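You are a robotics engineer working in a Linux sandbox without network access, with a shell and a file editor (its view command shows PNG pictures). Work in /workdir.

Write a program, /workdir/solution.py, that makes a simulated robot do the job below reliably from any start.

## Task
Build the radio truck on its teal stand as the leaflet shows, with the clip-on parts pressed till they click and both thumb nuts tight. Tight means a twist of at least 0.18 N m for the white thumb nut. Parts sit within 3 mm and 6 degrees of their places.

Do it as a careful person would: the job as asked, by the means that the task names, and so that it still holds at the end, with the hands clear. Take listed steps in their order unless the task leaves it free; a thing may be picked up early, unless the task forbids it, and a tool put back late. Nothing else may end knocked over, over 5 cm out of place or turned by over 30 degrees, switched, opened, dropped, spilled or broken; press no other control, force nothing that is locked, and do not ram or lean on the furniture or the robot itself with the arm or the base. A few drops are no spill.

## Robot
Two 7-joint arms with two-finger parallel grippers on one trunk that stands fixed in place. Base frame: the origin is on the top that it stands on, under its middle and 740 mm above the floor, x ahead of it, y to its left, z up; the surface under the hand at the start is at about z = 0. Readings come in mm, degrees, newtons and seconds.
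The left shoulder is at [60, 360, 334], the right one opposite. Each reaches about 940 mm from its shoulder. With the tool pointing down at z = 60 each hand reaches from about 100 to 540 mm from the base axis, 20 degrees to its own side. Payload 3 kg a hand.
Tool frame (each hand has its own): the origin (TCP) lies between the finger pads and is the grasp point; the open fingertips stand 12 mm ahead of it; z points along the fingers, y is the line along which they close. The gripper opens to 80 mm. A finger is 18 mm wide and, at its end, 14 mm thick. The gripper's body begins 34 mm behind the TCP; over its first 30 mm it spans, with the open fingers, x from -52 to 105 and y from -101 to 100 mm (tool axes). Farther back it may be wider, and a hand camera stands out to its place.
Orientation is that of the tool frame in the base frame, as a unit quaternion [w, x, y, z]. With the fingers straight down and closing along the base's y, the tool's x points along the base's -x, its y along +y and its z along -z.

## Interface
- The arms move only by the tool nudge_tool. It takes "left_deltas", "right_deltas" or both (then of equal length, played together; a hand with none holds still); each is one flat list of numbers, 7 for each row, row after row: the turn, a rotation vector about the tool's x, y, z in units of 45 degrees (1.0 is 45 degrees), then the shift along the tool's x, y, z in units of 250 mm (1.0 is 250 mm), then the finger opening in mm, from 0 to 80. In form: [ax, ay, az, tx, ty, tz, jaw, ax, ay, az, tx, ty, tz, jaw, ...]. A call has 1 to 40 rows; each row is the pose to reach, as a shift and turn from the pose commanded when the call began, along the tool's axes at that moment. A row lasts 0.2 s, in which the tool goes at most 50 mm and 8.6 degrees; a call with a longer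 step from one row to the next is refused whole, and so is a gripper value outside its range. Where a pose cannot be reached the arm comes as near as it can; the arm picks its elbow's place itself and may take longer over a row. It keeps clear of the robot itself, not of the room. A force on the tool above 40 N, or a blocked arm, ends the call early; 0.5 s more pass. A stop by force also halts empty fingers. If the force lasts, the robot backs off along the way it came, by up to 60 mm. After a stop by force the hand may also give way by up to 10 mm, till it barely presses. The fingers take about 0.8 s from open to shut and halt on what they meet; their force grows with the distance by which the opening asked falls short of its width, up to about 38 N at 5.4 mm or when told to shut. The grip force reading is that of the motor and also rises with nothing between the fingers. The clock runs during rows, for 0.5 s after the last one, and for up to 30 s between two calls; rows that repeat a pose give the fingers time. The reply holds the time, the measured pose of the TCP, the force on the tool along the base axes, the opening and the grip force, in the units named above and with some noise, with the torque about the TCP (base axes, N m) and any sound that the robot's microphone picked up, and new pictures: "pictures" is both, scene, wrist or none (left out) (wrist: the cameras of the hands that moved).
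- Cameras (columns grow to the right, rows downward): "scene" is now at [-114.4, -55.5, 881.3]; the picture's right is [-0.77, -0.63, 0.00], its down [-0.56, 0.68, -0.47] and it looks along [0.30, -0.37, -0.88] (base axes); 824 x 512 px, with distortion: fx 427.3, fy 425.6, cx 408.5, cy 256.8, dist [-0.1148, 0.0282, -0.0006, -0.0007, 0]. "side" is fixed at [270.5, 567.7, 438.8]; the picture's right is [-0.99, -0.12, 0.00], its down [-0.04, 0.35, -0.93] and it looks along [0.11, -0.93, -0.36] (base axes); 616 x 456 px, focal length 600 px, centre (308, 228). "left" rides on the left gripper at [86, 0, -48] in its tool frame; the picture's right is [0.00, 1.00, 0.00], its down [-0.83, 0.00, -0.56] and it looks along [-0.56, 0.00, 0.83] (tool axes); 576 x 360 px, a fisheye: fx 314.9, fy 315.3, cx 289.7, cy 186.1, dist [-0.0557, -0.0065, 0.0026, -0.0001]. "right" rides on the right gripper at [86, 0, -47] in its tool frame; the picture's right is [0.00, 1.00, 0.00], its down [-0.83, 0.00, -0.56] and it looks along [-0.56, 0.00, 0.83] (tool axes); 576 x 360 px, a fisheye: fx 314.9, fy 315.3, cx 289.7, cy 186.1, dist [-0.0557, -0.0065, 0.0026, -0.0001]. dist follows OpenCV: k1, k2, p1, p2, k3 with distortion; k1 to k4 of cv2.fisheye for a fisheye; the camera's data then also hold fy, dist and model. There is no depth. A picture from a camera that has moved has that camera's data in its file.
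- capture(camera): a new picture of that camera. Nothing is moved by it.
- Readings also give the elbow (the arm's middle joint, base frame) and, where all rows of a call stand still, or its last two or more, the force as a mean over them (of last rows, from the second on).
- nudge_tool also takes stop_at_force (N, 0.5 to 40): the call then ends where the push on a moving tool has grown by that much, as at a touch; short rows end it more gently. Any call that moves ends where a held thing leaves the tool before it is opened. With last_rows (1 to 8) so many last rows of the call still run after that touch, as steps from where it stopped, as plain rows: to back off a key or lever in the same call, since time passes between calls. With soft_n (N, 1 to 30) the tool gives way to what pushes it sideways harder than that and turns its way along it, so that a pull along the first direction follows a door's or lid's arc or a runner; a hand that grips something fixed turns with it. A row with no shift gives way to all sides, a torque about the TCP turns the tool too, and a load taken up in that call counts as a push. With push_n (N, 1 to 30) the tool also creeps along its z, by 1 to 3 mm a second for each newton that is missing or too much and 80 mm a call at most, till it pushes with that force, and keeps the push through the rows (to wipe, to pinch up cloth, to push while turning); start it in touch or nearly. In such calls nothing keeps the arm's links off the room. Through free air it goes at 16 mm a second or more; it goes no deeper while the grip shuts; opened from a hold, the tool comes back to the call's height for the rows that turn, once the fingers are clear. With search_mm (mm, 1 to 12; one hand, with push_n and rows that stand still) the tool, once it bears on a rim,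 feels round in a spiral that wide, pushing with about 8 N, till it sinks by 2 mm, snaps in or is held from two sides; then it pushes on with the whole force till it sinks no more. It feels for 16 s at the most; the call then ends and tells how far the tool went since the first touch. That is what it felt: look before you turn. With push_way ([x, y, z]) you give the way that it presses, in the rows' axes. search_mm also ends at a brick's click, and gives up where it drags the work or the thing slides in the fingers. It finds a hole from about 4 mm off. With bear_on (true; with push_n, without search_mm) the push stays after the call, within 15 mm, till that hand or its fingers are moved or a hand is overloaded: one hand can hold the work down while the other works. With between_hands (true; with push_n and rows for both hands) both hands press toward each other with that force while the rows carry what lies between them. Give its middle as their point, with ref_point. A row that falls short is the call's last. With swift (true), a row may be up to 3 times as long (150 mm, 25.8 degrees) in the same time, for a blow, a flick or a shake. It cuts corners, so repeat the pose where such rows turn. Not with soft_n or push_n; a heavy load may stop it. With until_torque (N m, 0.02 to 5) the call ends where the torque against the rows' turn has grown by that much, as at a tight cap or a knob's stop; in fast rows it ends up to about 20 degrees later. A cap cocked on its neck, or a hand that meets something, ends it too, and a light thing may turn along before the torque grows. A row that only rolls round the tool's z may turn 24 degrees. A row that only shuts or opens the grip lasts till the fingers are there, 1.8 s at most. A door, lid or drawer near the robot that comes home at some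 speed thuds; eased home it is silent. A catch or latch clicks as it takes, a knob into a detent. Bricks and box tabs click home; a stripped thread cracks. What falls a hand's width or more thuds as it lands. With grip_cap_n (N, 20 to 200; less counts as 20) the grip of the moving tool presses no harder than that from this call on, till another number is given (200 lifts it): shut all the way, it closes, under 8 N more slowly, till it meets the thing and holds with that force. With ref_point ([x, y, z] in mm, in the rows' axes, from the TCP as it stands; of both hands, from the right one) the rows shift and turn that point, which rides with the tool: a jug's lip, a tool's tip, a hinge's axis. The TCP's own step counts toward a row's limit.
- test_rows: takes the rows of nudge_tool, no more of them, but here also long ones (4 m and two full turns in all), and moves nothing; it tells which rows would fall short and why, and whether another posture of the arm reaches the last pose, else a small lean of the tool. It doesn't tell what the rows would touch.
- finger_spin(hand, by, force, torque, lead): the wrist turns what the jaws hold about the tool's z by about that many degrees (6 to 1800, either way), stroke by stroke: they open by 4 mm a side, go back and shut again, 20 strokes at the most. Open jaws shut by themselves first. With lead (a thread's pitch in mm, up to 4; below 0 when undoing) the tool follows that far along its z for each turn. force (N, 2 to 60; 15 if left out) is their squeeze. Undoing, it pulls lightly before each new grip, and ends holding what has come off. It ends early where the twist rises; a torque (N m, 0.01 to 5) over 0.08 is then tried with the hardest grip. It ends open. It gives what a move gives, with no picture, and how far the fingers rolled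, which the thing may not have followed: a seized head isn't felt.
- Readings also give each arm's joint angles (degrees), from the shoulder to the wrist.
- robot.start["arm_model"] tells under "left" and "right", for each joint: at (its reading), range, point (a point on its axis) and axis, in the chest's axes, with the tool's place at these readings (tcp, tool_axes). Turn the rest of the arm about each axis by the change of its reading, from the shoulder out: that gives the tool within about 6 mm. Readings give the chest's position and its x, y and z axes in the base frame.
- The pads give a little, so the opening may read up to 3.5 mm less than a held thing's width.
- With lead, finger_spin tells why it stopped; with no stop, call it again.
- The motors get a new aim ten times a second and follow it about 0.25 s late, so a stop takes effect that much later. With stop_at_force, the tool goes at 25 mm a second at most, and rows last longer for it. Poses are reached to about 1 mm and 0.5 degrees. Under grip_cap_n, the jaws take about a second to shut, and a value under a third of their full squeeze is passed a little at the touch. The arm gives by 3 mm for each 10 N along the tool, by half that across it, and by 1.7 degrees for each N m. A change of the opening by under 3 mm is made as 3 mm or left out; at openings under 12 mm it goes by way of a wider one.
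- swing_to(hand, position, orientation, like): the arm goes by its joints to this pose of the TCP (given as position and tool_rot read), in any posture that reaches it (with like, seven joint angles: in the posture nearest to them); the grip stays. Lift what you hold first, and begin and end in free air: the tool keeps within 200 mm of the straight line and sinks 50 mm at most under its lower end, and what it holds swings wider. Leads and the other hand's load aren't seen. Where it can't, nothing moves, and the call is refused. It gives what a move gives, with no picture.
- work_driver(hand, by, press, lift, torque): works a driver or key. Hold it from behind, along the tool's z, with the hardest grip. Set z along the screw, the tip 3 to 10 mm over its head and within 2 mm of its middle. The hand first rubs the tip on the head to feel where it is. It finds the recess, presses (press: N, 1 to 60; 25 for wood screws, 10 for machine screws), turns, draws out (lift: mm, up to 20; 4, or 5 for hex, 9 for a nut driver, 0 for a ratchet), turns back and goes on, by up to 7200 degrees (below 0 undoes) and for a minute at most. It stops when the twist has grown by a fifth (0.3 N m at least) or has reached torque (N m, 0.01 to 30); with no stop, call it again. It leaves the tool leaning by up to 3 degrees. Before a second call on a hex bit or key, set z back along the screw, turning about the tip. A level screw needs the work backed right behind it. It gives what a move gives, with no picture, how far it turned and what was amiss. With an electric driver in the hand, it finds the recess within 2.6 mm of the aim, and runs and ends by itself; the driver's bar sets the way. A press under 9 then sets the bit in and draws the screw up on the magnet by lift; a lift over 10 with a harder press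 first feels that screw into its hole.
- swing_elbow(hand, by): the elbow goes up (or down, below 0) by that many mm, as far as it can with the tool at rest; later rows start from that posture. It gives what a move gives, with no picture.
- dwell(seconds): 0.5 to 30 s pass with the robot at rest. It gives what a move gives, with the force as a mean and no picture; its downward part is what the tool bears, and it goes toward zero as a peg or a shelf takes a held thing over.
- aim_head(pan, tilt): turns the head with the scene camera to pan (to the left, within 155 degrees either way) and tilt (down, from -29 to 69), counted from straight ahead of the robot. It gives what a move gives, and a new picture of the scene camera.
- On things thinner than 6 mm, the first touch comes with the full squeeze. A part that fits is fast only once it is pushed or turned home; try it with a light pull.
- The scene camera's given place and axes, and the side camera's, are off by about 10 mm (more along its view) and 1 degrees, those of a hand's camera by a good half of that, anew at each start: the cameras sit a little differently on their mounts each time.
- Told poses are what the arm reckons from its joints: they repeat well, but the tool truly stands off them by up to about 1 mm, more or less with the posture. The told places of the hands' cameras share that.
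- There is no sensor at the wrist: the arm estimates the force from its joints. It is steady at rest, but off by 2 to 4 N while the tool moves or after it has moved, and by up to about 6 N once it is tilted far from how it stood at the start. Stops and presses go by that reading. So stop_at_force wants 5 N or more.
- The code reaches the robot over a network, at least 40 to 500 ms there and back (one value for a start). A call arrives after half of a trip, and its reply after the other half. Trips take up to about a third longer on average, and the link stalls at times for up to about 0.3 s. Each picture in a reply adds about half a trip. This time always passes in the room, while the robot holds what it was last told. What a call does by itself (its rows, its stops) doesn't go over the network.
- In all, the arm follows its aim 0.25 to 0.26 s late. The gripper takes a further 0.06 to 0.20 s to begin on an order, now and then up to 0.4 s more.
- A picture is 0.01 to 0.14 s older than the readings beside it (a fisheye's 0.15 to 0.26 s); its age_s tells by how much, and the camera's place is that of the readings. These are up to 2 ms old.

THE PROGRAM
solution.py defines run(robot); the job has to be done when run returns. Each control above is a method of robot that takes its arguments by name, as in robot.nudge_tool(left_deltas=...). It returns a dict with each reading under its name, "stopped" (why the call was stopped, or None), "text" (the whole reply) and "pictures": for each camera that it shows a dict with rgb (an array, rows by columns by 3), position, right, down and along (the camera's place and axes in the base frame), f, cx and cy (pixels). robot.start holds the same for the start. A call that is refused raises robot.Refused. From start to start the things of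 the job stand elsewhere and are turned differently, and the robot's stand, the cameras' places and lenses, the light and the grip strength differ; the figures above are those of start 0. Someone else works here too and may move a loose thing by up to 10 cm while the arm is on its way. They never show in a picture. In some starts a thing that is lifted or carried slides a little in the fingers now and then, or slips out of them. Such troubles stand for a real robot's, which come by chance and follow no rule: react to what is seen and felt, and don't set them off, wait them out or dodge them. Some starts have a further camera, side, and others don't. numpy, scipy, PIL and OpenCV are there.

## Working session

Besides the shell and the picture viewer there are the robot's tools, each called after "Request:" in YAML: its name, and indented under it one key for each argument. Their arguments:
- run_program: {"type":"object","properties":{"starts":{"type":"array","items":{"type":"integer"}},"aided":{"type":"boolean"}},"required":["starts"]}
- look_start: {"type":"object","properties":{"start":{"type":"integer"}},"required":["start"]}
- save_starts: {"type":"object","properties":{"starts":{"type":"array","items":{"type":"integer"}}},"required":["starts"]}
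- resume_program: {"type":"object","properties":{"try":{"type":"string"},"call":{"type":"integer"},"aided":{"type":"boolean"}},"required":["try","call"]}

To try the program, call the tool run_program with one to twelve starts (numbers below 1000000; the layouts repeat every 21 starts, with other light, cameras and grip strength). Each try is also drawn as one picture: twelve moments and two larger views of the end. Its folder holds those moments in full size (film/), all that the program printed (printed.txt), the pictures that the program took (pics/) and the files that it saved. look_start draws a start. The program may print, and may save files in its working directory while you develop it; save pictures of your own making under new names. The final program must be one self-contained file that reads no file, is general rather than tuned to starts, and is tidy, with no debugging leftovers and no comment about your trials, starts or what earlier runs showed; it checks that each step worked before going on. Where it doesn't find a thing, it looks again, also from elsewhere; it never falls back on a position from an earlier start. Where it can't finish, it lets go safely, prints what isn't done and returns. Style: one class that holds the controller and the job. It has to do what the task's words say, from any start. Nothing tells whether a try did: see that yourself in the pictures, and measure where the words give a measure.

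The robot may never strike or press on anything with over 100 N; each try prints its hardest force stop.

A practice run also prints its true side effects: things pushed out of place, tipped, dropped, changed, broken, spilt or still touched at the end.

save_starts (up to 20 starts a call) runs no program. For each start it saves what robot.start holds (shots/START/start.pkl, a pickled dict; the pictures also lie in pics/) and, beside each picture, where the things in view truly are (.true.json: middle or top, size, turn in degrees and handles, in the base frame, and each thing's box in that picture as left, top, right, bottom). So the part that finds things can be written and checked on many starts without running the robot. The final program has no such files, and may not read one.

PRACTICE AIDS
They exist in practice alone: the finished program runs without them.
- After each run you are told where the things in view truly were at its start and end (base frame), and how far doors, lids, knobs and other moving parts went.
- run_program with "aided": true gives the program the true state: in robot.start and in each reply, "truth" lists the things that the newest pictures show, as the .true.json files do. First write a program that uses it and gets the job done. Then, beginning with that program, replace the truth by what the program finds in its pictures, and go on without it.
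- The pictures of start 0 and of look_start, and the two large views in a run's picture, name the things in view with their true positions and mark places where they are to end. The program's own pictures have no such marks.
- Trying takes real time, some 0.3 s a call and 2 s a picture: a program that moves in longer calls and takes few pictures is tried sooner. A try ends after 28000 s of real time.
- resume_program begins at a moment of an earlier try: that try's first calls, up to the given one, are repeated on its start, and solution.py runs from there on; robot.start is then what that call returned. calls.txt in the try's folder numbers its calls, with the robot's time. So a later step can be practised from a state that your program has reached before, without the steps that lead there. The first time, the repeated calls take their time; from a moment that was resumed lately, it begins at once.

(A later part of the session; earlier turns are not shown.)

```bash
cd /workdir && wc -l src/*.py && ls dev runs | head -120
```

```text
   176 src/10_geo.py
   162 src/20_parts.py
   263 src/30_vision.py
   291 src/35_detect.py
   125 src/40_kin.py
   151 src/45_grip.py
   365 src/50_robot.py
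   128 src/55_find.py
   174 src/60_plan.py
    67 src/70_handle.py
   207 src/75_seat.py
    97 src/80_job.py
  2206 total
dev:
X.pkl
__pycache__
base.py
cam.py
crop.py
data.py
ed.py
ex.py
fake.py
fing.py
fing2.py
fing3.py
fing4.py
fing5.py
full.py
geo.py
held.py
kin.py
lay.py
leaf.py
leaf2.py
lg.sh
models.py
multi.py
off.py
par.json
show.py
sol.py
st_a.pkl
st_b.pkl
sv.py
t_all.py
t_b.py
t_c.py
t_c2.py
t_c3.py
t_d.py
t_e.py
t_fit.py
t_fit2.py
t_fit3.py
t_g.py
t_hand.py
t_j.py
t_kin.py
t_lay.py
t_lay2.py
t_m.py
t_p.py
t_plan.py
t_press.py
t_r.py
t_reach.py
t_s.py
t_stand.py
t_sv.py
t_v.py
t_why.py
t_x.py
wrap.py
xp.py

runs:
002_start1
003_start1
004_start1
005_start1
006_start1
007_start1
008_start1
009_start1
010_start1
011_start3
012_start3
013_start3
014_start3
015_start3
016_start3
017_start3
018_start0
018_start3
019_start13
019_start16
019_start2
019_start4
019_start5
019_start6
019_start7
020_start1
021_start1
022_start1
023_start1
024_start1
025_start1
026_start1
027_start1
028_start1
029_start1
030_start1
031_start1
032_start1
033_start1
034_start1
035_start1
036_start1
037_start1
038_start1
039_start1
040_start1
041_start1
042_start1
043_start1
044_start1
045_start1
046_start1
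047_start1
048_start1
049_start1
050_start1
```

```bash
cd /workdir && cat src/20_parts.py src/45_grip.py
```

```text
# ---------------------------------------------------------------- the kit (x to the truck's front, z up)

BOTH = (-1, 1)


def stud(x, y, z):
    return peg(x, y, z, z + 3.6, 2.9, "stud")


def hoop(x, y, z0, z1, radius, colour):
    """Two legs and a top bar with rounded corners."""
    solids = [rod((x, 4 - y, z1), (x, y - 4, z1), radius, colour)]
    for s in BOTH:
        solids += [peg(x, s * y, z0, z1 - 4, radius, colour),
                   rod((x, s * (y + 0.2), z1 - 4.8), (x, s * (y - 4.8), z1 + 0.2), radius, colour)]
    return solids


def sockets(y):
    return [peg(0, s * y, -0.1, 1, 3.1, "hole") for s in BOTH]


def stand_solids():
    return ([box(-59.7, 59.7, -39.8, 39.8, 0, 5.6, "teal"), box(-41.7, 41.7, -18.8, 18.8, 5.6, 33, "teal"),
             peg(-25, 0, 33, 39.8, 4.9, "metal"), peg(25, 0, 33, 39.8, 2.9, "metal")]
            + [peg(s * 53, t * 33, 5.6, 6.6, 2.7, "metal") for s in BOTH for t in BOTH])


def chassis_solids():
    solids = [box(-117.9, 117.9, -25.9, 25.9, 0, 8, "grey"), peg(-25, 0, -0.1, 8.1, 5.3, "hole"),
              peg(25, 0, -0.1, 8.1, 3.3, "hole")]
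    for s in BOTH:
        solids += [peg(s * 90, 0, 8, 64.5, 2.9, "metal"), stud(-57.6, s * 7, 8), stud(37, s * 9, 8),
                   box(-60, 60, s * 23.1, s * 25.9, 8, 12, "grey"), box(-36, 16.5, s * 14.3, s * 17, 8, 13, "grey"),
                   box(s * 23.8 - 9.7, s * 26.3 - 9.7, -17, 17, 8, 13, "grey")]
        for t in BOTH:
            solids += [stud(s * 110, t * 12, 8)]
            solids += [box(s * 72 + u * 3.4, s * 72 + u * 12, t * 23.1, t * 25.9, 8, 27.8, "grey") for u in BOTH]
    return solids


def body_solids():
    solids = [box(-115.6, 113.4, -27.7, 27.7, 5, 13.8, "red"), box(-30.8, 32.8, -23.6, 23.6, 13.8, 15.5, "black"),
              box(41, 113.4, -27.7, 27.7, 13.8, 31, "red"), peg(-90, 0, 0, 13.9, 3.6, "hole"),
              peg(90, 0, 0, 31.1, 3.6, "hole")]
    for s in BOTH:
        solids += [stud(-48, s * 12, 13.8), stud(-9.6, s * 9, 15.5), stud(53.2, s * 16, 31)]
    return solids


def axle_solids(geared):
    solids = [disc(-27, 27, 0, 3, "metal")] + [disc(14.4, 19.2, 0, 8.5, "orange")] * geared
    for s in BOTH:
        solids += [disc(s * 35, s * 51.2, 0, 27.6, "black"), disc(s * 32.1, s * 35, 0, 23.9, "black", 27.6),
                   disc(s * 51.2, s * 54, 0, 27.6, "black", 23.9), disc(s * 31.8, s * 54.3, 0, 16.9, "yellow"),
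                   disc(s * 26.8, s * 32, 0, 3.2, "yellow", 9.2)]
    return solids


SOLIDS = {
    "stand": stand_solids(),
    "chassis": chassis_solids(),
    "motor": [box(-8.8, 8.8, -13, 13, 0, 4.8, "metal"), disc(-7.8, 11.6, 11.2, 8.4, "metal"),
              disc(-12.8, -7.8, 11.2, 8.4, "blue"), disc(12.4, 19.6, 11.2, 5.4, "brass")],
    "battery": [box(-22.6, 22.6, -13.1, 13.1, 0.4, 16.2, "green")],
    "receiver": [box(-10.8, 10.8, -15.8, 15.8, 0, 16, "blue")]
                + [box(-7.2, 7.2, y - 1.1, y + 1.1, 15, 16.2, "hole") for y in (-9, -3, 3, 9)] + sockets(9),
    "geared axle": axle_solids(True),
    "plain axle": axle_solids(False),
    "bumper": [box(-8, 8, -26, 26, 0, 12, "black"), box(-16.3, -8, -28.8, 28.8, 0, 12.6, "black")]
              + [box(-16.7, -15, s * 15.7, s * 26.3, 2.5, 9, "red") for s in BOTH] + sockets(12),
    "bull bar": [box(-8, 8, -25.9, 25.9, 0, 8, "metal"), box(8, 16.8, -28.6, 28.6, 0, 12.5, "metal")]
                + hoop(12.8, 17.1, 12.5, 35.3, 2.5, "metal") + sockets(12),
    "body": body_solids(),
    "spare wheel": [peg(0, 0, 3, 15, 26.8, "black"), peg(0, 0, 0, 3, 24, "black", 26.8),
                    peg(0, 0, 15, 17.9, 26.8, "black", 24), peg(0, 0, -0.1, 18.1, 16.4, "yellow"),
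                    peg(0, 0, -0.2, 18.2, 3.6, "hole")],
    "nut": [peg(0, 0, 0, 13.6, 12.9, "white"), peg(0, 0, -0.1, 13.7, 4.9, "brass"), peg(0, 0, -0.2, 13.8, 3.1, "hole")],
    "roll bar": [box(-8.8, 8.8, -26.8, 26.8, 0, 7.9, "black")] + hoop(0, 22, 7.9, 55, 3.3, "black") + sockets(12),
    "seat": [box(-12.9, 12.9, -16.9, 16.9, 0, 11.6, "yellow"),
             slab([(-12.5, 11.6), (-5, 11.6), (-8.8, 32), (-14.9, 32)], -16.6, 16.6, "yellow")] + sockets(9),
    "exhaust": [peg(0, 0, 0, 26.4, 7, "metal"), peg(0, 0, 26.4, 28.8, 7, "metal", 4.1), peg(0, 0, 28.8, 41.9, 4.1, "metal"),
                peg(0, 0, -0.1, 1, 3.1, "hole")],
    "aerial": [peg(0, 0, 0, 17.4, 6.9, "orange"), peg(0, 0, 17.4, 82.6, 1.3, "orange"), peg(0, 0, 82.6, 91.2, 2.9, "orange")],
    "cab": [slab([(-34.7, 0), (34.7, 0), (34.7, 22.5), (23.2, 48.3), (-34.7, 48.3)], -26.8, 26.8, "red")]
           + [stud(0, s * 15.8, 48.3) for s in BOTH],
    "beacon": [peg(0, 0, 0, 12, 7.3, "amber"), peg(0, 0, 12, 15.4, 7.3, "amber", 6)],
}


def spins(axis, count):
    return np.array([turn(axis, 360 * index / count) for index in range(count)])


def flipped(frames, flip):
    return np.concatenate([frames, frames @ flip])


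SYMMETRIES = dict.fromkeys(SOLIDS, spins("z", 1))
SYMMETRIES.update(dict.fromkeys(("battery", "receiver", "roll bar"), spins("z", 2)))
SYMMETRIES.update(dict.fromkeys(("exhaust", "aerial", "beacon"), spins("z", 24)))
SYMMETRIES.update({kind: flipped(spins("z", 24), shift(z=height) @ turn("y", 180))
                   for kind, height in (("spare wheel", 17.9), ("nut", 13.6))})
SYMMETRIES.update({"geared axle": spins("y", 24), "plain axle": flipped(spins("y", 24), turn("z", 180))})


def hand_solids(opening):
    """The fingers, the gripper's body and its camera in the tool frame."""
    solids = []
    for s in BOTH:
        y0, y1 = s * opening / 2, s * (opening / 2 + 14)
        knuckle = box(-11, 11, y0 + s * 2, y1 + s * 12, -36, -22, "")[0]
        solids += [box(-9, 9, y0, y1, -6, 12, "finger"), (np.vstack([box(-9, 9, y0, y1, -6, -5, "")[0], knuckle]), "finger")]
    return solids + [slab([(-19, -33), (19, -33), (32, -62), (32, -110), (-32, -110), (-32, -62)], -103, 103, "palm"),
                     box(-53, -28, -16, 16, -83, -41, "palm"), peg(0, 0, -260, -100, 52, "palm"),
                     slab([(71, -64), (92, -44), (113, -65), (92, -85)], -17, 17, "camera"),
                     rod((28, 0, -93), (78, 0, -71), 9, "camera")]


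# The edges of a finger's dark pad that the hand's camera sees, in the tool frame with the fingers shut.
PAD_EDGES = np.array([[(8.8, 9.5, -3), (8.8, 9.5, 9)], [(7.3, 9.05, -4.3), (-3, 8.75, -4.4)], [(8.8, 2.3, 10.7), (8.8, 8.3, 10.7)]])


def mount_solids(foot=89):
    """The fixed parts of the robot: the feet of the arms, of this radius, and the head's mast with its clamp."""
    solids = [box(-80, 105, -34, 34, 70, 115, ""), peg(10, 0, 0, 70, 48, ""), box(0, 85, -27, 27, 0, 12, ""),
              rod((-30, 0, 100), (-170, 0, 860), 40, ""),
              peg(-140, 0, 820, 980, 90, "")]
    for s in BOTH:
        solids += [peg(60, s * 360, 0, 155, foot, ""), peg(60, s * 360, 0, 35, foot + 14, ""),
                   peg(60, s * 360, 140, 290, 62, ""), slab([(-100, 0), (60, 0), (60, 140), (-100, 70)], s * 265, s * 455, "")]
    return solids


def backdrop_solids(feet, back):
    """Leaflets that lean back from their feet (x, and the span in y), with their props, and the wall at x = back."""
    return ([slab([(x, 0), (x + 165, 268), (x + 400, 268), (x + 400, 0)], y0, y1, "") for x, y0, y1 in feet]
            + [box(back, back + 900, -2000, 2000, 0, 2000, "")])


# In the leaflet's order: each part, what it goes on, and where on that.
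STEPS = (("chassis", "stand", (0, 0, 34)), ("motor", "chassis", (-57.6, 0, 8)), ("battery", "chassis", (-9.7, 0, 8)),
         ("receiver", "chassis", (37, 0, 8)), ("geared axle", "chassis", (-72, 0, 19)), ("plain axle", "chassis", (72, 0, 19)),
         ("bumper", "chassis", (-110, 0, 8)), ("bull bar", "chassis", (110, 0, 8)), ("body", "chassis", (0, 0, 22.6)),
         ("spare wheel", "body", (-90, 0, 13.8)), ("nut", "chassis", (-90, 0, 54.3)), ("nut", "chassis", (90, 0, 53.6)),
         ("roll bar", "body", (-48, 0, 14.2)), ("seat", "body", (-9.6, 0, 17)), ("exhaust", "body", (53.2, -16, 31.3)),
         ("aerial", "body", (53.2, 16, 31.3)), ("cab", "body", (1, 0, 13.8)), ("beacon", "cab", (0, -15.8, 48.5)),
         ("beacon", "cab", (0, 15.8, 48.5)))
CLIPPED = ("motor", "receiver", "bumper", "bull bar", "roll bar", "seat", "exhaust", "aerial", "cab", "beacon")
# How high a part stands over its seat while it rests on top of the studs.
STUD = 3.7
# The pitch of the posts' thread, and how far above its seat a nut begins on it.
PITCH, THREAD = 1.0, 6.0
# How far above its seat a part first meets what it goes on; studs stand 4 mm high.
ENTRIES = {"chassis": 7, "battery": 6, "geared axle": 12, "plain axle": 12, "body": 42, "spare wheel": 28, "nut": 11}
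# Parts that hide their seat from the hand's camera.
HIDING = ("chassis", "body", "spare wheel", "nut", "cab")
# Parts far out on the chassis, which tips off its stand unless its other end is held down while they are pressed.
OUTBOARD = ("motor", "bumper", "bull bar")
# Parts that would fall off if they were let go before they click.
OVERHANGING = ("bull bar",)


# ---------------------------------------------------------------- ways to hold a part, and room for the hand

# Where the pads may pinch a part: the point between them, the heading of their line, its length and a cost.
PINCHES = {
    "chassis": [((x, 0, 7), 0, 51.8, 0.1 + abs(x) / 120) for x in (0, -20, 20, -36, 36, -48, 48)],
    "motor": [((3, 3.4, 13), 0, 32.4, 0.2), ((0, 1, 13), 90, 16.8, 0)],
    "battery": [((x, 0, 11), 0, 26.2, abs(x) / 40) for x in (0, -10, 10)] + [((0, 0, 11), 90, 45.2, 0.2)],
    "receiver": [((0, 0, 10), 0, 31.6, 0), ((0, 0, 10), 90, 21.6, 0.1)],
    "geared axle": [((0, s * 43, 0), 90, 55.2, 0) for s in BOTH],
    "plain axle": [((0, 43, 0), 90, 55.2, 0)],
    "bumper": [((-4, 0, 7), 0, 57.6, 0.3), ((-10, 0, 7), 0, 57.6, 0.2), ((4, 0, 7), 0, 52, 0)]
              + [((-4.2, y, 7), 90, 24.3, 0.4) for y in (-17, 0, 17)],
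    "bull bar": [((10, 0, 7), 0, 57.2, 0.2), ((-4, 0, 5), 0, 51.8, 0), ((12.8, 0, 22), 0, 39.2, 0.8)]
                + [((4.4, y, 5), 90, 24.8, 0.5) for y in (-17, 0, 17)],
    "body": [((x, 0, 10), 0, 55.4, abs(x - 10) / 120) for x in (10, -10, 30, -30)] + [((55, 0, 24), 0, 55.4, 0.4)],
    "spare wheel": [((0, 0, 10), 0, 53.6, 0)],
    "nut": [((0, 0, 8), 0, 25.8, 0)],
    "roll bar": [((0, 0, z), 0, 50.6, cost) for z, cost in ((30, 0), (38, 0.1), (46, 0.3))] + [((0, 0, 5), 0, 53.6, 0.5)],
    "seat": [((0, 0, 8), 0, 33.8, 0), ((-8, 0, 18), 0, 33.4, 0.6), ((0, 0, 7), 90, 25.8, 0.8)],
    "exhaust": [((0, 0, z), 0, 14, cost) for z, cost in ((17, 0), (23, 0.1), (10, 0.2))],
    "aerial": [((0, 0, 86), 0, 5.8, 0.2), ((0, 0, 11), 0, 13.8, 0)],
    "cab": [((x, 0, z), 0, 53.6, cost) for x in (0, -8) for z, cost in ((28, 0), (36, 0.1))] + [((0, 0, 17), 90, 69.4, 0.8)],
    "beacon": [((0, 0, 8), 0, 14.6, 0)],
}
# Rubber tyres give in the grip, so the fingers close on them by this much only.
SQUEEZES = {"geared axle": 7, "plain axle": 7}
# Where the fingertips may press a part home: the point, the radius of a small top there, and the fingers' opening.
PRESSES = {
    "motor": [((0, 1, 19.6), 0, 0)], "receiver": [((0, 0, 16), 0, 0)],
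    "bumper": [((-1, 0, 12), 0, 0)], "bull bar": [((12.8, 0, 37.8), 0, 0)], "roll bar": [((0, 0, 58.3), 0, 0)],
    "seat": [((6, 0, 11.6), 0, 0)], "exhaust": [((0, 0, 41.9), 4, 0)], "aerial": [((0, 0, 91.2), 3, 0)],
    "cab": [((-14, 0, 48.3), 0, 0)], "beacon": [((0, 0, 15.4), 6, 0)],
}
# The gap on each side of the part, the margin round the fingers, and what so little room costs.
TAKING = ((8, 5, 0), (6, 3, 0.15), (4, 2, 0.5), (3, 1, 1.2))
LEAVING = ((4, 3, 0), (2.5, 2, 0.2), (2, 0, 1.0))
TOUCHING = ((0, 3, 0), (0, 1, 0.6))


def thinned(solids, spacing):
    shape = make_shape(solids, spacing)
    return np.vstack([shape.edges, thinned_points(shape.skin, spacing)])


FINGER = thinned(hand_solids(0)[2:4], 4.5)
PALM = thinned(hand_solids(0)[4:6] + hand_solids(0)[7:], 12)


def make_holds(shape, pinches):
    """The tool frames, in the part's frame, at which the hand can hold it, with their widths, costs and bearings."""
    holds = []
    for point, heading, width, cost in pinches:
        hand = make_hull(hand_solids(width + 2))
        hand.planes[hand.first[4]:, 3] -= 2
        for flip, lean in np.ndindex(2, 45):
            angle = (lean * 8 + 180) % 360 - 180
            for side, depth in [(side, depth) for side in (0, -4.5, 4.5) for depth in (4, 7, 9.5)]:
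                frame = shift(*point) @ turn("z", heading + 180 * flip) @ DOWN @ turn("y", angle) @ shift(side, 0, -depth)
                holds.append((frame, width, cost + abs(side) / 25 + (depth - 4) ** 2 / 70, heading * 90 + flip * 45 + lean, hand))
    frames, widths, costs, bearings, hands = zip(*holds)
    return Record(frames=np.array(frames), widths=np.array(widths), costs=np.array(costs), bearings=np.array(bearings),
                  hands=hands, shape=shape)


def touch_frames(presses):
    """The tool frames and openings with which the fingertips rest on these points: a small top under one, else their low edge."""
    frames, openings = [], []
    for point, radius, opening in presses:
        for yaw, lean in np.ndindex(2 if opening else 12, 9):
            angle = 9 * lean - 36
            tip = (0, 6, -12) if radius else (8.5 * np.sign(angle), 0, -12)
            frames.append(shift(z=radius * np.tan(np.radians(abs(angle)))) @ shift(*point) @ turn("z", yaw * (180 if opening else 30))
                          @ DOWN @ turn("y", angle) @ shift(*tip))
            openings.append(opening)
    return np.array(frames), np.array(openings, float)


def give(frame, force):
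    """How far beyond the frame the tool has to aim to push down with that force; the arm is softest along the tool."""
    return 0.18 * force * ([0, 0, -1] - frame[2, 2] * frame[:3, 2])


def peck_places():
    """Level shifts that cover the doubt about where the studs are, from the middle out and now and then back there."""
    def ring(radius, first, step):
        return [radius * turn("z", angle)[:3, 0] for angle in range(first, 360, step)]

    middle = [np.zeros(3)]
    return middle + ring(1.6, 0, 120) + middle + ring(1.6, 60, 120) + ring(2.8, 30, 60) + ring(3.2, 0, 60) + middle


def hold_fits(holds, index):
    """Whether the shut hand touches the part with its pads alone."""
    return depths(holds.hands[index], apply(inv(holds.frames[index]), holds.shape.skin)).min() > 0


def make_relief(things, fixtures, spots, slant=np.zeros(2)):
    """The height of the fixtures and of the (shape, frame) things over each mm of the table round the spots.

    Heights are taken along lines that lean by the slant (mm aside for each mm up)."""
    reach = 190 + 200 * abs(slant)
    low = spots.min(0) - reach
    size = ((spots.max(0) + reach - low) // 4 + 1).astype(int)
    origins = np.c_[low + 2 + 4 * np.mgrid[:size[0], :size[1]].reshape(2, -1).T + 400 * slant, np.full(size.prod(), 400)]
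    heights = []
    for batch in np.array_split(origins, len(origins) // 5000 + 1):
        enter, leave = cast(fixtures, batch, -np.r_[slant, 1][None])
        heights.append(np.where((enter < leave) & (leave > 0), np.maximum(400 - enter, 0), 0).max(1))
    heights = np.kron(np.concatenate(heights).reshape(size), np.ones((4, 4))).astype(np.float32)
    for shape, frame in things:
        points = apply(frame, np.vstack([shape.skin, shape.edges]))
        cells = (points[:, :2] - points[:, 2:] * slant - low).astype(int)
        inside = ((cells >= 0) & (cells < heights.shape)).all(1)
        np.maximum.at(heights, tuple(cells[inside].T), points[inside, 2])
    return Record(low=low, slant=slant, widened={0: cv2.morphologyEx(heights, cv2.MORPH_CLOSE, np.ones((3, 3)))})


def headroom(relief, frames, points, margin):
    """For each frame, how high its lowest points stay over all that lies within the margin of them."""
    if margin not in relief.widened:
        kernel = cv2.getStructuringElement(cv2.MORPH_ELLIPSE, (2 * margin + 1,) * 2)
        relief.widened[margin] = cv2.dilate(relief.widened[0], kernel)
    points = points @ frames[:, :3, :3].transpose(0, 2, 1) + frames[:, None, :3, 3]
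    cells = (points[..., :2] - points[..., 2:] * relief.slant - relief.low).astype(int)
    return (points[..., 2] - relief.widened[margin][cells[..., 0], cells[..., 1]]).min(1)


def tilt_costs(frames):
    """What it costs that the tool leans; inf where it leans too far or its fingers would not close level."""
    tilts = np.degrees(np.arccos(np.clip(-frames[..., 2, 2], -1, 1)))
    return np.where((tilts < 75) & (abs(frames[..., 2, 1]) < 0.45) & (frames[..., 2, 3] > 12), (tilts / 50) ** 2, np.inf)


def room_costs(relief, frames, widths, levels):
    """For a hand let down from above to each frame: what its room costs (inf if it has none), and the gap to open by."""
    size, widths = frames.shape[:-2], np.broadcast_to(widths, frames.shape[:-2]).ravel()
    frames = frames.reshape(-1, 4, 4)
    costs, gaps = np.full(len(frames), np.inf), np.zeros(len(frames))
    chosen = np.flatnonzero(np.isfinite(tilt_costs(frames)))
    for gap, margin, cost in levels:
        gaps[chosen] = np.minimum(gap, 39.8 - widths[chosen] / 2)
        finger = FINGER + (widths[chosen] / 2 + gaps[chosen])[:, None, None] * [0, 1, 0]
        room = headroom(relief, frames[chosen], np.hstack([finger, finger * [1, -1, 1]]), margin)
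        costs[chosen[room > 0.9]] = cost + np.maximum(0, 2.5 - room[room > 0.9]) / 6
        chosen = chosen[room <= 0.9]
    chosen = np.flatnonzero(np.isfinite(costs))
    room = headroom(relief, frames[chosen], PALM, 8)
    costs[chosen] += np.where(room > 3, np.maximum(0, 12 - room) / 18, np.inf)
    return (costs + tilt_costs(frames)).reshape(size), gaps.reshape(size)
```

```bash
cd /workdir && cat src/55_find.py src/70_handle.py src/80_job.py
```

```text
    # ------------------------------------------------------------ keeping track of the parts

    def open_table(self, chart, border):
        points = np.dstack([chart.grid, np.full(chart.seen.shape, 5)])
        free = depths(self.easel, points.reshape(-1, 3)).min(1).reshape(chart.seen.shape) > 0
        return free & (points[..., 1] > self.wall - 10) & (points[..., 1] < border)

    def assign(self, chart, views, parts, border, tumbled):
        """Gives the lost parts the places at which the chart shows them."""
        kinds, allowed = [part.kind for part in parts], self.open_table(chart, border)
        for kind, frame, _ in find_parts(chart, views, self.kit, kinds, self.things(), allowed, tumbled):
            part = next(part for part in parts if part.kind == kind and part.state == "lost")
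            part.frame, part.state = frame, "loose"
            part.views = best_views(views, apply(frame, part.shape.middle), 5)

    def take_stock(self):
        """Finds the wall, the leaflets and the parts."""
        views = self.look_round()
        x, y = self.stand.frame[:2, 3]
        chart = make_map(views, (-30, y - 620), (x + 340, y + 470))
        self.set_room(find_wall(chart, y - 450) or self.wall, find_easels(chart, x + 150) or [(x + 170, -1500, 1500)], self.border)
        for step, (kind, carrier, place) in enumerate(STEPS):
            carrier = next(part for part in self.parts + [self.stand] if part.kind == carrier)
            self.parts.append(Record(kind=kind, shape=self.kit[kind], carrier=carrier, seat=shift(*place), step=step,
                                     state="lost", home=False, frame=None))
        self.assign(chart, views, self.parts, self.border - 15, False)

    def seek(self, part):
        """Looks for a lost part round where it was last seen, then all over the table. Tells whether it was found."""
        x, y = self.stand.frame[:2, 3]
        whole = np.array([-30, self.wall - 60]), np.array([x + 340, self.border + 220])
        areas = [(*whole, 340), (*whole, 260)]
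        if part.frame is not None:
            middle = apply(part.frame, part.shape.middle)[:2]
            areas.insert(0, (middle - 125 - part.shape.radius, middle + 125 + part.shape.radius, 250))
        for low, high, distance in areas:
            cells, views = self.table_cells(low, high), []
            wanted = np.full(len(cells), 3.5)
            for arm in sorted(self.arms, key=lambda arm: strain(norm((low + high) / 2 - arm.chain.points[0, :2]))):
                if np.maximum(wanted, 0).sum() > 0.3 * len(cells):
                    views += self.survey(arm, cells, wanted, distance)
            self.review(views)
            lost = [each for each in self.parts if each.state == "lost"]
            self.assign(make_map(views, low, high), views, lost, self.border + 220, True)
            self.note("seek", part.kind, len(views), [(each.kind, each.state) for each in lost])
            if part.state != "lost":
                return True
        return False

    def review(self, views):
        """Counts those loose parts as lost that the pictures should show and do not."""
        for part in self.parts:
            near = part.state == "loose" and best_views(views, apply(part.frame, part.shape.middle), 4)
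            if near and support(near, part.shape, part.frame, self.things(part))[1] > 60:
                if merit_of(near, part.shape, settle(near, part.shape, part.frame, self.things(part)), self.things(part)) < 0.4:
                    part.state = "lost"

    def check_place(self, part, view):
        """Refits a loose part to a new picture. Tells whether it still lies about where it was thought to."""
        others = self.things(part)
        if support([view], part.shape, part.frame, others)[1] < 15:
            return True
        frame = pin_down([view], part.shape, part.frame, others, 6)
        merit = merit_of([view], part.shape, frame, others)
        views = part.views + [view]
        if merit_of(part.views, part.shape, frame, others) > merit_of(part.views, part.shape, part.frame, others) - 0.25:
            frame = pin_down(views, part.shape, frame, others, 1.5)
        else:
            views = [view]
        self.note("place", part.kind, merit, untwist(inv(part.frame) @ frame), len(views))
        if merit < 0.4:
            return False
        part.frame, part.views = min(frame @ part.shape.symmetries, key=lambda each: apart(each, part.frame)[1]), views
        return True

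    def check_grip(self, arm, view):
        """Refits the held part to a new picture, in case it has slid. Tells whether the picture bears the result out."""
        part, axes = arm.load, view.tool[:3, :3]
        offset = np.diag([1, 1 - SQUEEZES.get(part.kind, 0) / part.width, 1, 1]) @ inv(part.grip)
        slides = np.array([[x, 0, z] for x in range(-9, 10) for z in range(-5, 14)]) @ axes.T
        best = -np.inf, view.tool
        for angle in range(-24, 25, 3):
            frame = view.tool @ turn("y", angle)
            points, tangents = seen_edges(view, part.shape, frame @ offset, most=200)
            scores = edge_support(view, points, tangents, 2.0, slides).sum(1) / (len(points) + 20) if len(points) else np.zeros(1)
            scores = scores * (1 - abs(angle) / 100 - norm(slides * [2, 2, 1], axis=1) / 100)
            if scores.max() > best[0]:
                best = scores.max(), shift(*slides[scores.argmax()]) @ frame
        frames = [fit([view], [(part.shape, offset)], frame, (1.5, 0.5, 1, 0.7, 3, 0.7), axes, self.things(), (4, 3, 2, 2, 1.5))
                  for frame in (view.tool, best[1])]
        merits = [support([view], part.shape, frame @ offset, self.things(), 0.4)[0] for frame in frames]
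        chosen = int(merits[1] > merits[0] + 0.1)
        self.note("grip", untwist(inv(view.tool) @ frames[chosen]), merits, "SLID" * chosen)
        part.grip = part.grip @ inv(frames[chosen]) @ view.tool
        return merits[chosen] > 0.15

    def locate(self, part, views):
        """The part's seat as the pictures show it, by its carrier and all that is clipped to that."""
        carrier = part.carrier
        group = [carrier] + [each for each in self.parts if each.home and each.carrier is carrier and each.kind in CLIPPED]
        members = [(each.shape, each.seat if each is not carrier else np.eye(4)) for each in group]
        frame = fit(views, members, carrier.frame, (1.5, 1.5, 0.7, 0.3, 0.3, 0.7), others=self.things(*group))
        self.note("carrier", untwist(inv(carrier.frame) @ frame), support(views, carrier.shape, frame, self.things(carrier)))
        return frame @ part.seat

    def tipped(self, part, seat, view):
        """Whether the picture shows the truck tipped over the stand's edge toward the held part's seat."""
        side, correction = np.sign(part.seat[0, 3]) or 1, seat @ inv(self.seat_frame(part))
        view.blockers.append((part.shape, view.tool @ inv(part.grip)))
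        scores = []
        for angle in np.arange(0, 8, 0.5) * side:
            edge = self.stand.frame @ shift(42 * side, 0, 33)
            truck = [(each.shape, correction @ edge @ turn("y", angle) @ inv(edge) @ each.frame)
                     for each in self.parts if each.state == "fitted"]
            scores.append(sum(np.prod(support([view], *member, truck[:index] + truck[index + 1:], 0.4))
                              for index, member in enumerate(truck)))
        self.note("tipped", np.round(scores[::2]).astype(int).tolist())
        return max(scores[4:]) > 1.2 * max(scores[:3]) + 10

    def inspect(self, part, arm):
        """Looks at a part that has been let go on its seat. If it is not to be seen there, it counts as lost."""
        seat, part.frame = part.frame, self.seat_frame(part)
        others, views = self.things(part), [self.look(arm)]
        frame = fit(views, [(part.shape, np.eye(4))], seat, (2, 2, 2, 2, 2, 3), others=others)
        self.note("inspect", part.kind, part.home, untwist(inv(seat) @ frame), support(views, part.shape, frame, others, 0.4),
                  paint_support(views, part.shape, frame, others))
        part.home = part.home or part.kind not in CLIPPED + ("nut",)

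    # ------------------------------------------------------------ taking and leaving parts

    def take(self, part, plan):
        """Looks at the part again, grips it as planned and lifts it. Tells whether it hangs in the hand."""
        arm, opening = plan.arm, plan.width + 2 * plan.gap
        part.frame = plan.start
        if not self.hover(arm, plan.pick):
            return False
        arm.jaw = opening
        for height, options in ((40, {}), (0, {"stop_at_force": 12})):
            if not self.check_place(part, self.look(arm)):
                part.state = "lost"
                return False
            goal = part.frame @ plan.hold
            if max(np.divide(apart(plan.pick.goal, goal), (4, 12))) > 1:
                self.note("replan", apart(plan.pick.goal, goal))
                return False
            if not self.glide(arm, shift(*height * arm.slant, height) @ goal, rest=2, **options):
                return self.shun(arm, plan.pick)
        squeeze = SQUEEZES.get(part.kind, 0)
        width = self.set_jaw(arm, plan.width - squeeze if squeeze else 0)
        miss = untwist(inv(goal) @ self.tool(arm))
        self.note("shut", width, plan.width, self.state[arm.name + "_grasp_force"], miss)
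        if abs(width - plan.width + max(squeeze, 1)) > 3 or self.state[arm.name + "_grasp_force"] < 1.5:
            self.set_jaw(arm, opening)
            part.views = []
            return self.shun(arm, plan.pick)
        part.grip, part.width = plan.hold @ twist(miss * [1, 0, 1, 0, 1, 0]), plan.width
        part.state, part.home, arm.load = "held", False, part
        self.retreat(arm)
        return True

    def let_go(self, arm, slack, state, frame):
        part, arm.load = arm.load, None
        part.frame, part.state, part.views = frame, state, []
        self.set_jaw(arm, part.width + 2 * slack)
        self.retreat(arm)

    def set_down(self, arm, goal, slack, frame):
        """Lowers the held part till it bears on the table, at the goal at the latest, and leaves it there."""
        self.glide(arm, shift(*25 * arm.slant, 25) @ goal, stop_at_force=20)
        self.glide(arm, shift(z=-0.5) @ goal, rest=2, stop_at_force=9)
        self.let_go(arm, slack, "loose", frame)

    def put_back(self, plan):
        """Returns the held part to where it was taken from or, if no way leads there, to whatever lies under the hand."""
        arm = plan.arm
        self.note("put back")
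        if any(self.hover(arm, plan.pick) for _ in range(3)):
            return self.set_down(arm, plan.pick.goal, plan.gap, plan.start)
        frame, arm.top = arm.aim @ inv(arm.load.grip), arm.aim[2, 3]
        self.glide(arm, shift(z=-apply(frame, arm.load.shape.corners)[:, 2].min()) @ arm.aim, pace=10, stop_at_force=8)
        return self.let_go(arm, plan.gap, "lost", arm.aim @ inv(arm.load.grip))

    def carry(self, plan):
        """Brings the held part over its planned place. If that fails, or the part has slid far, puts it back."""
        if self.hover(plan.arm, plan.place) and self.check_grip(plan.arm, self.look(plan.arm)):
            distance, angle = apart(plan.arm.load.grip, plan.hold)
            if distance < 5 and angle < 9:
                return True
        self.put_back(plan)
        return False

    def move(self, part, plan):
        if self.take(part, plan) and self.carry(plan):
            self.set_down(plan.arm, plan.target @ part.grip, plan.slack, plan.rest)

    # ------------------------------------------------------------ the job

    def shift_aside(self, part, better_than=np.inf, shunned=None):
        """Moves the part to a better spot, or else one that blocks it. Tells whether anything was tried."""
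        plan = self.plan_shift(part, shunned)
        if plan is None:
            other = better_than == np.inf and not shunned and self.blocker(part)
            return bool(other) and self.shift_aside(other, shunned=part)
        if plan.after > better_than:
            return False
        self.note("shift", part.kind, plan.arm.name, plan.cost, plan.after, plan.rest[:2, 3])
        self.attempt(self.move, part, plan)
        return True

    def ready(self, part):
        """Shifts parts till this one can go straight to its seat, and gives the plan for that, or None."""
        for _ in range(6):
            if part.state == "lost" and not self.seek(part):
                return None
            plan = self.plan_fitting(part)
            if (plan and plan.cost < 2.6) or not self.shift_aside(part, plan.cost - 0.8 if plan else np.inf):
                return plan
        return None

    def clear_site(self):
        """Moves away the parts that the truck would cover or hem in."""
        for part in sorted(self.parts[1:], key=lambda each: each.state == "loose" and -apply(each.frame, each.shape.corners)[:, 2].max()):
            for _ in range(4):
                if part.state != "loose" or self.truck_distance(part) > 110:
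                    break
                plan = self.plan_fitting(part) if self.truck_distance(part) > (70 if part.kind == "aerial" else 12) else None
                if plan and plan.cost < 3:
                    break
                before = part.frame
                if not self.shift_aside(part, plan.cost - 0.8 if plan else np.inf) or apart(before, part.frame)[0] > 30:
                    break

    def choose_twin(self, part):
        """Of two like parts that are still to be fitted, makes the handier one the part."""
        twin = next((each for each in self.parts[part.step + 1:] if each.kind == part.kind), None)
        if twin and twin.state == part.state == "loose":
            costs = []
            for _ in range(2):
                costs.append(sum(plan.cost if plan else 6 for plan in map(self.plan_fitting, (part, twin))))
                if len(costs) == 1 or costs[1] > costs[0]:
                    part.frame, part.views, twin.frame, twin.views = twin.frame, twin.views, part.frame, part.views

    def attempt(self, action, *arguments):
        """Carries an action out; if a part slips out of the fingers on the way, says so and draws the hands back."""
        try:
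            action(*arguments)
        except InterruptedError as slip:
            print(slip)
            for arm in self.arms:
                self.retreat(arm)

    def advance(self, part):
        """Does what is next for a part that is not yet home."""
        if part.state == "fitted":
            return self.retighten(part) if part.kind == "nut" else self.thumb(part)
        self.choose_twin(part)
        plan = self.ready(part)
        if plan:
            self.note("==", part.kind, plan.arm.name, plan.cost, untwist(plan.hold @ inv(DOWN)).round().astype(int).tolist(),
                      plan.gap, plan.slack, [int(np.degrees(np.arccos(-way.goal[2, 2]))) for way in (plan.pick, plan.place)])
            views = self.preview(part, plan)
            if self.take(part, plan) and self.carry(plan):
                self.deliver(part, plan, views)

    def fit_part(self, part):
        """Tells whether the part could be brought home."""
        for _ in range(10):
            if not part.home:
                self.attempt(self.advance, part)
        return part.home

    def build(self):
        if not self.find_stand():
            print("The teal stand is not in sight, so nothing is built.")
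            return
        self.take_stock()
        for part in self.parts:
            if part.state == "lost":
                self.seek(part)
        self.clear_site()
        self.assemble()

    def assemble(self):
        done = all(self.fit_part(part) for part in self.parts)
        for arm in self.arms:
            self.park(arm)
        print("The truck is built." if done else "Not fitted: " + ", ".join(part.kind for part in self.parts if not part.home))


def run(robot):
    TruckBuilder(robot).build()
```

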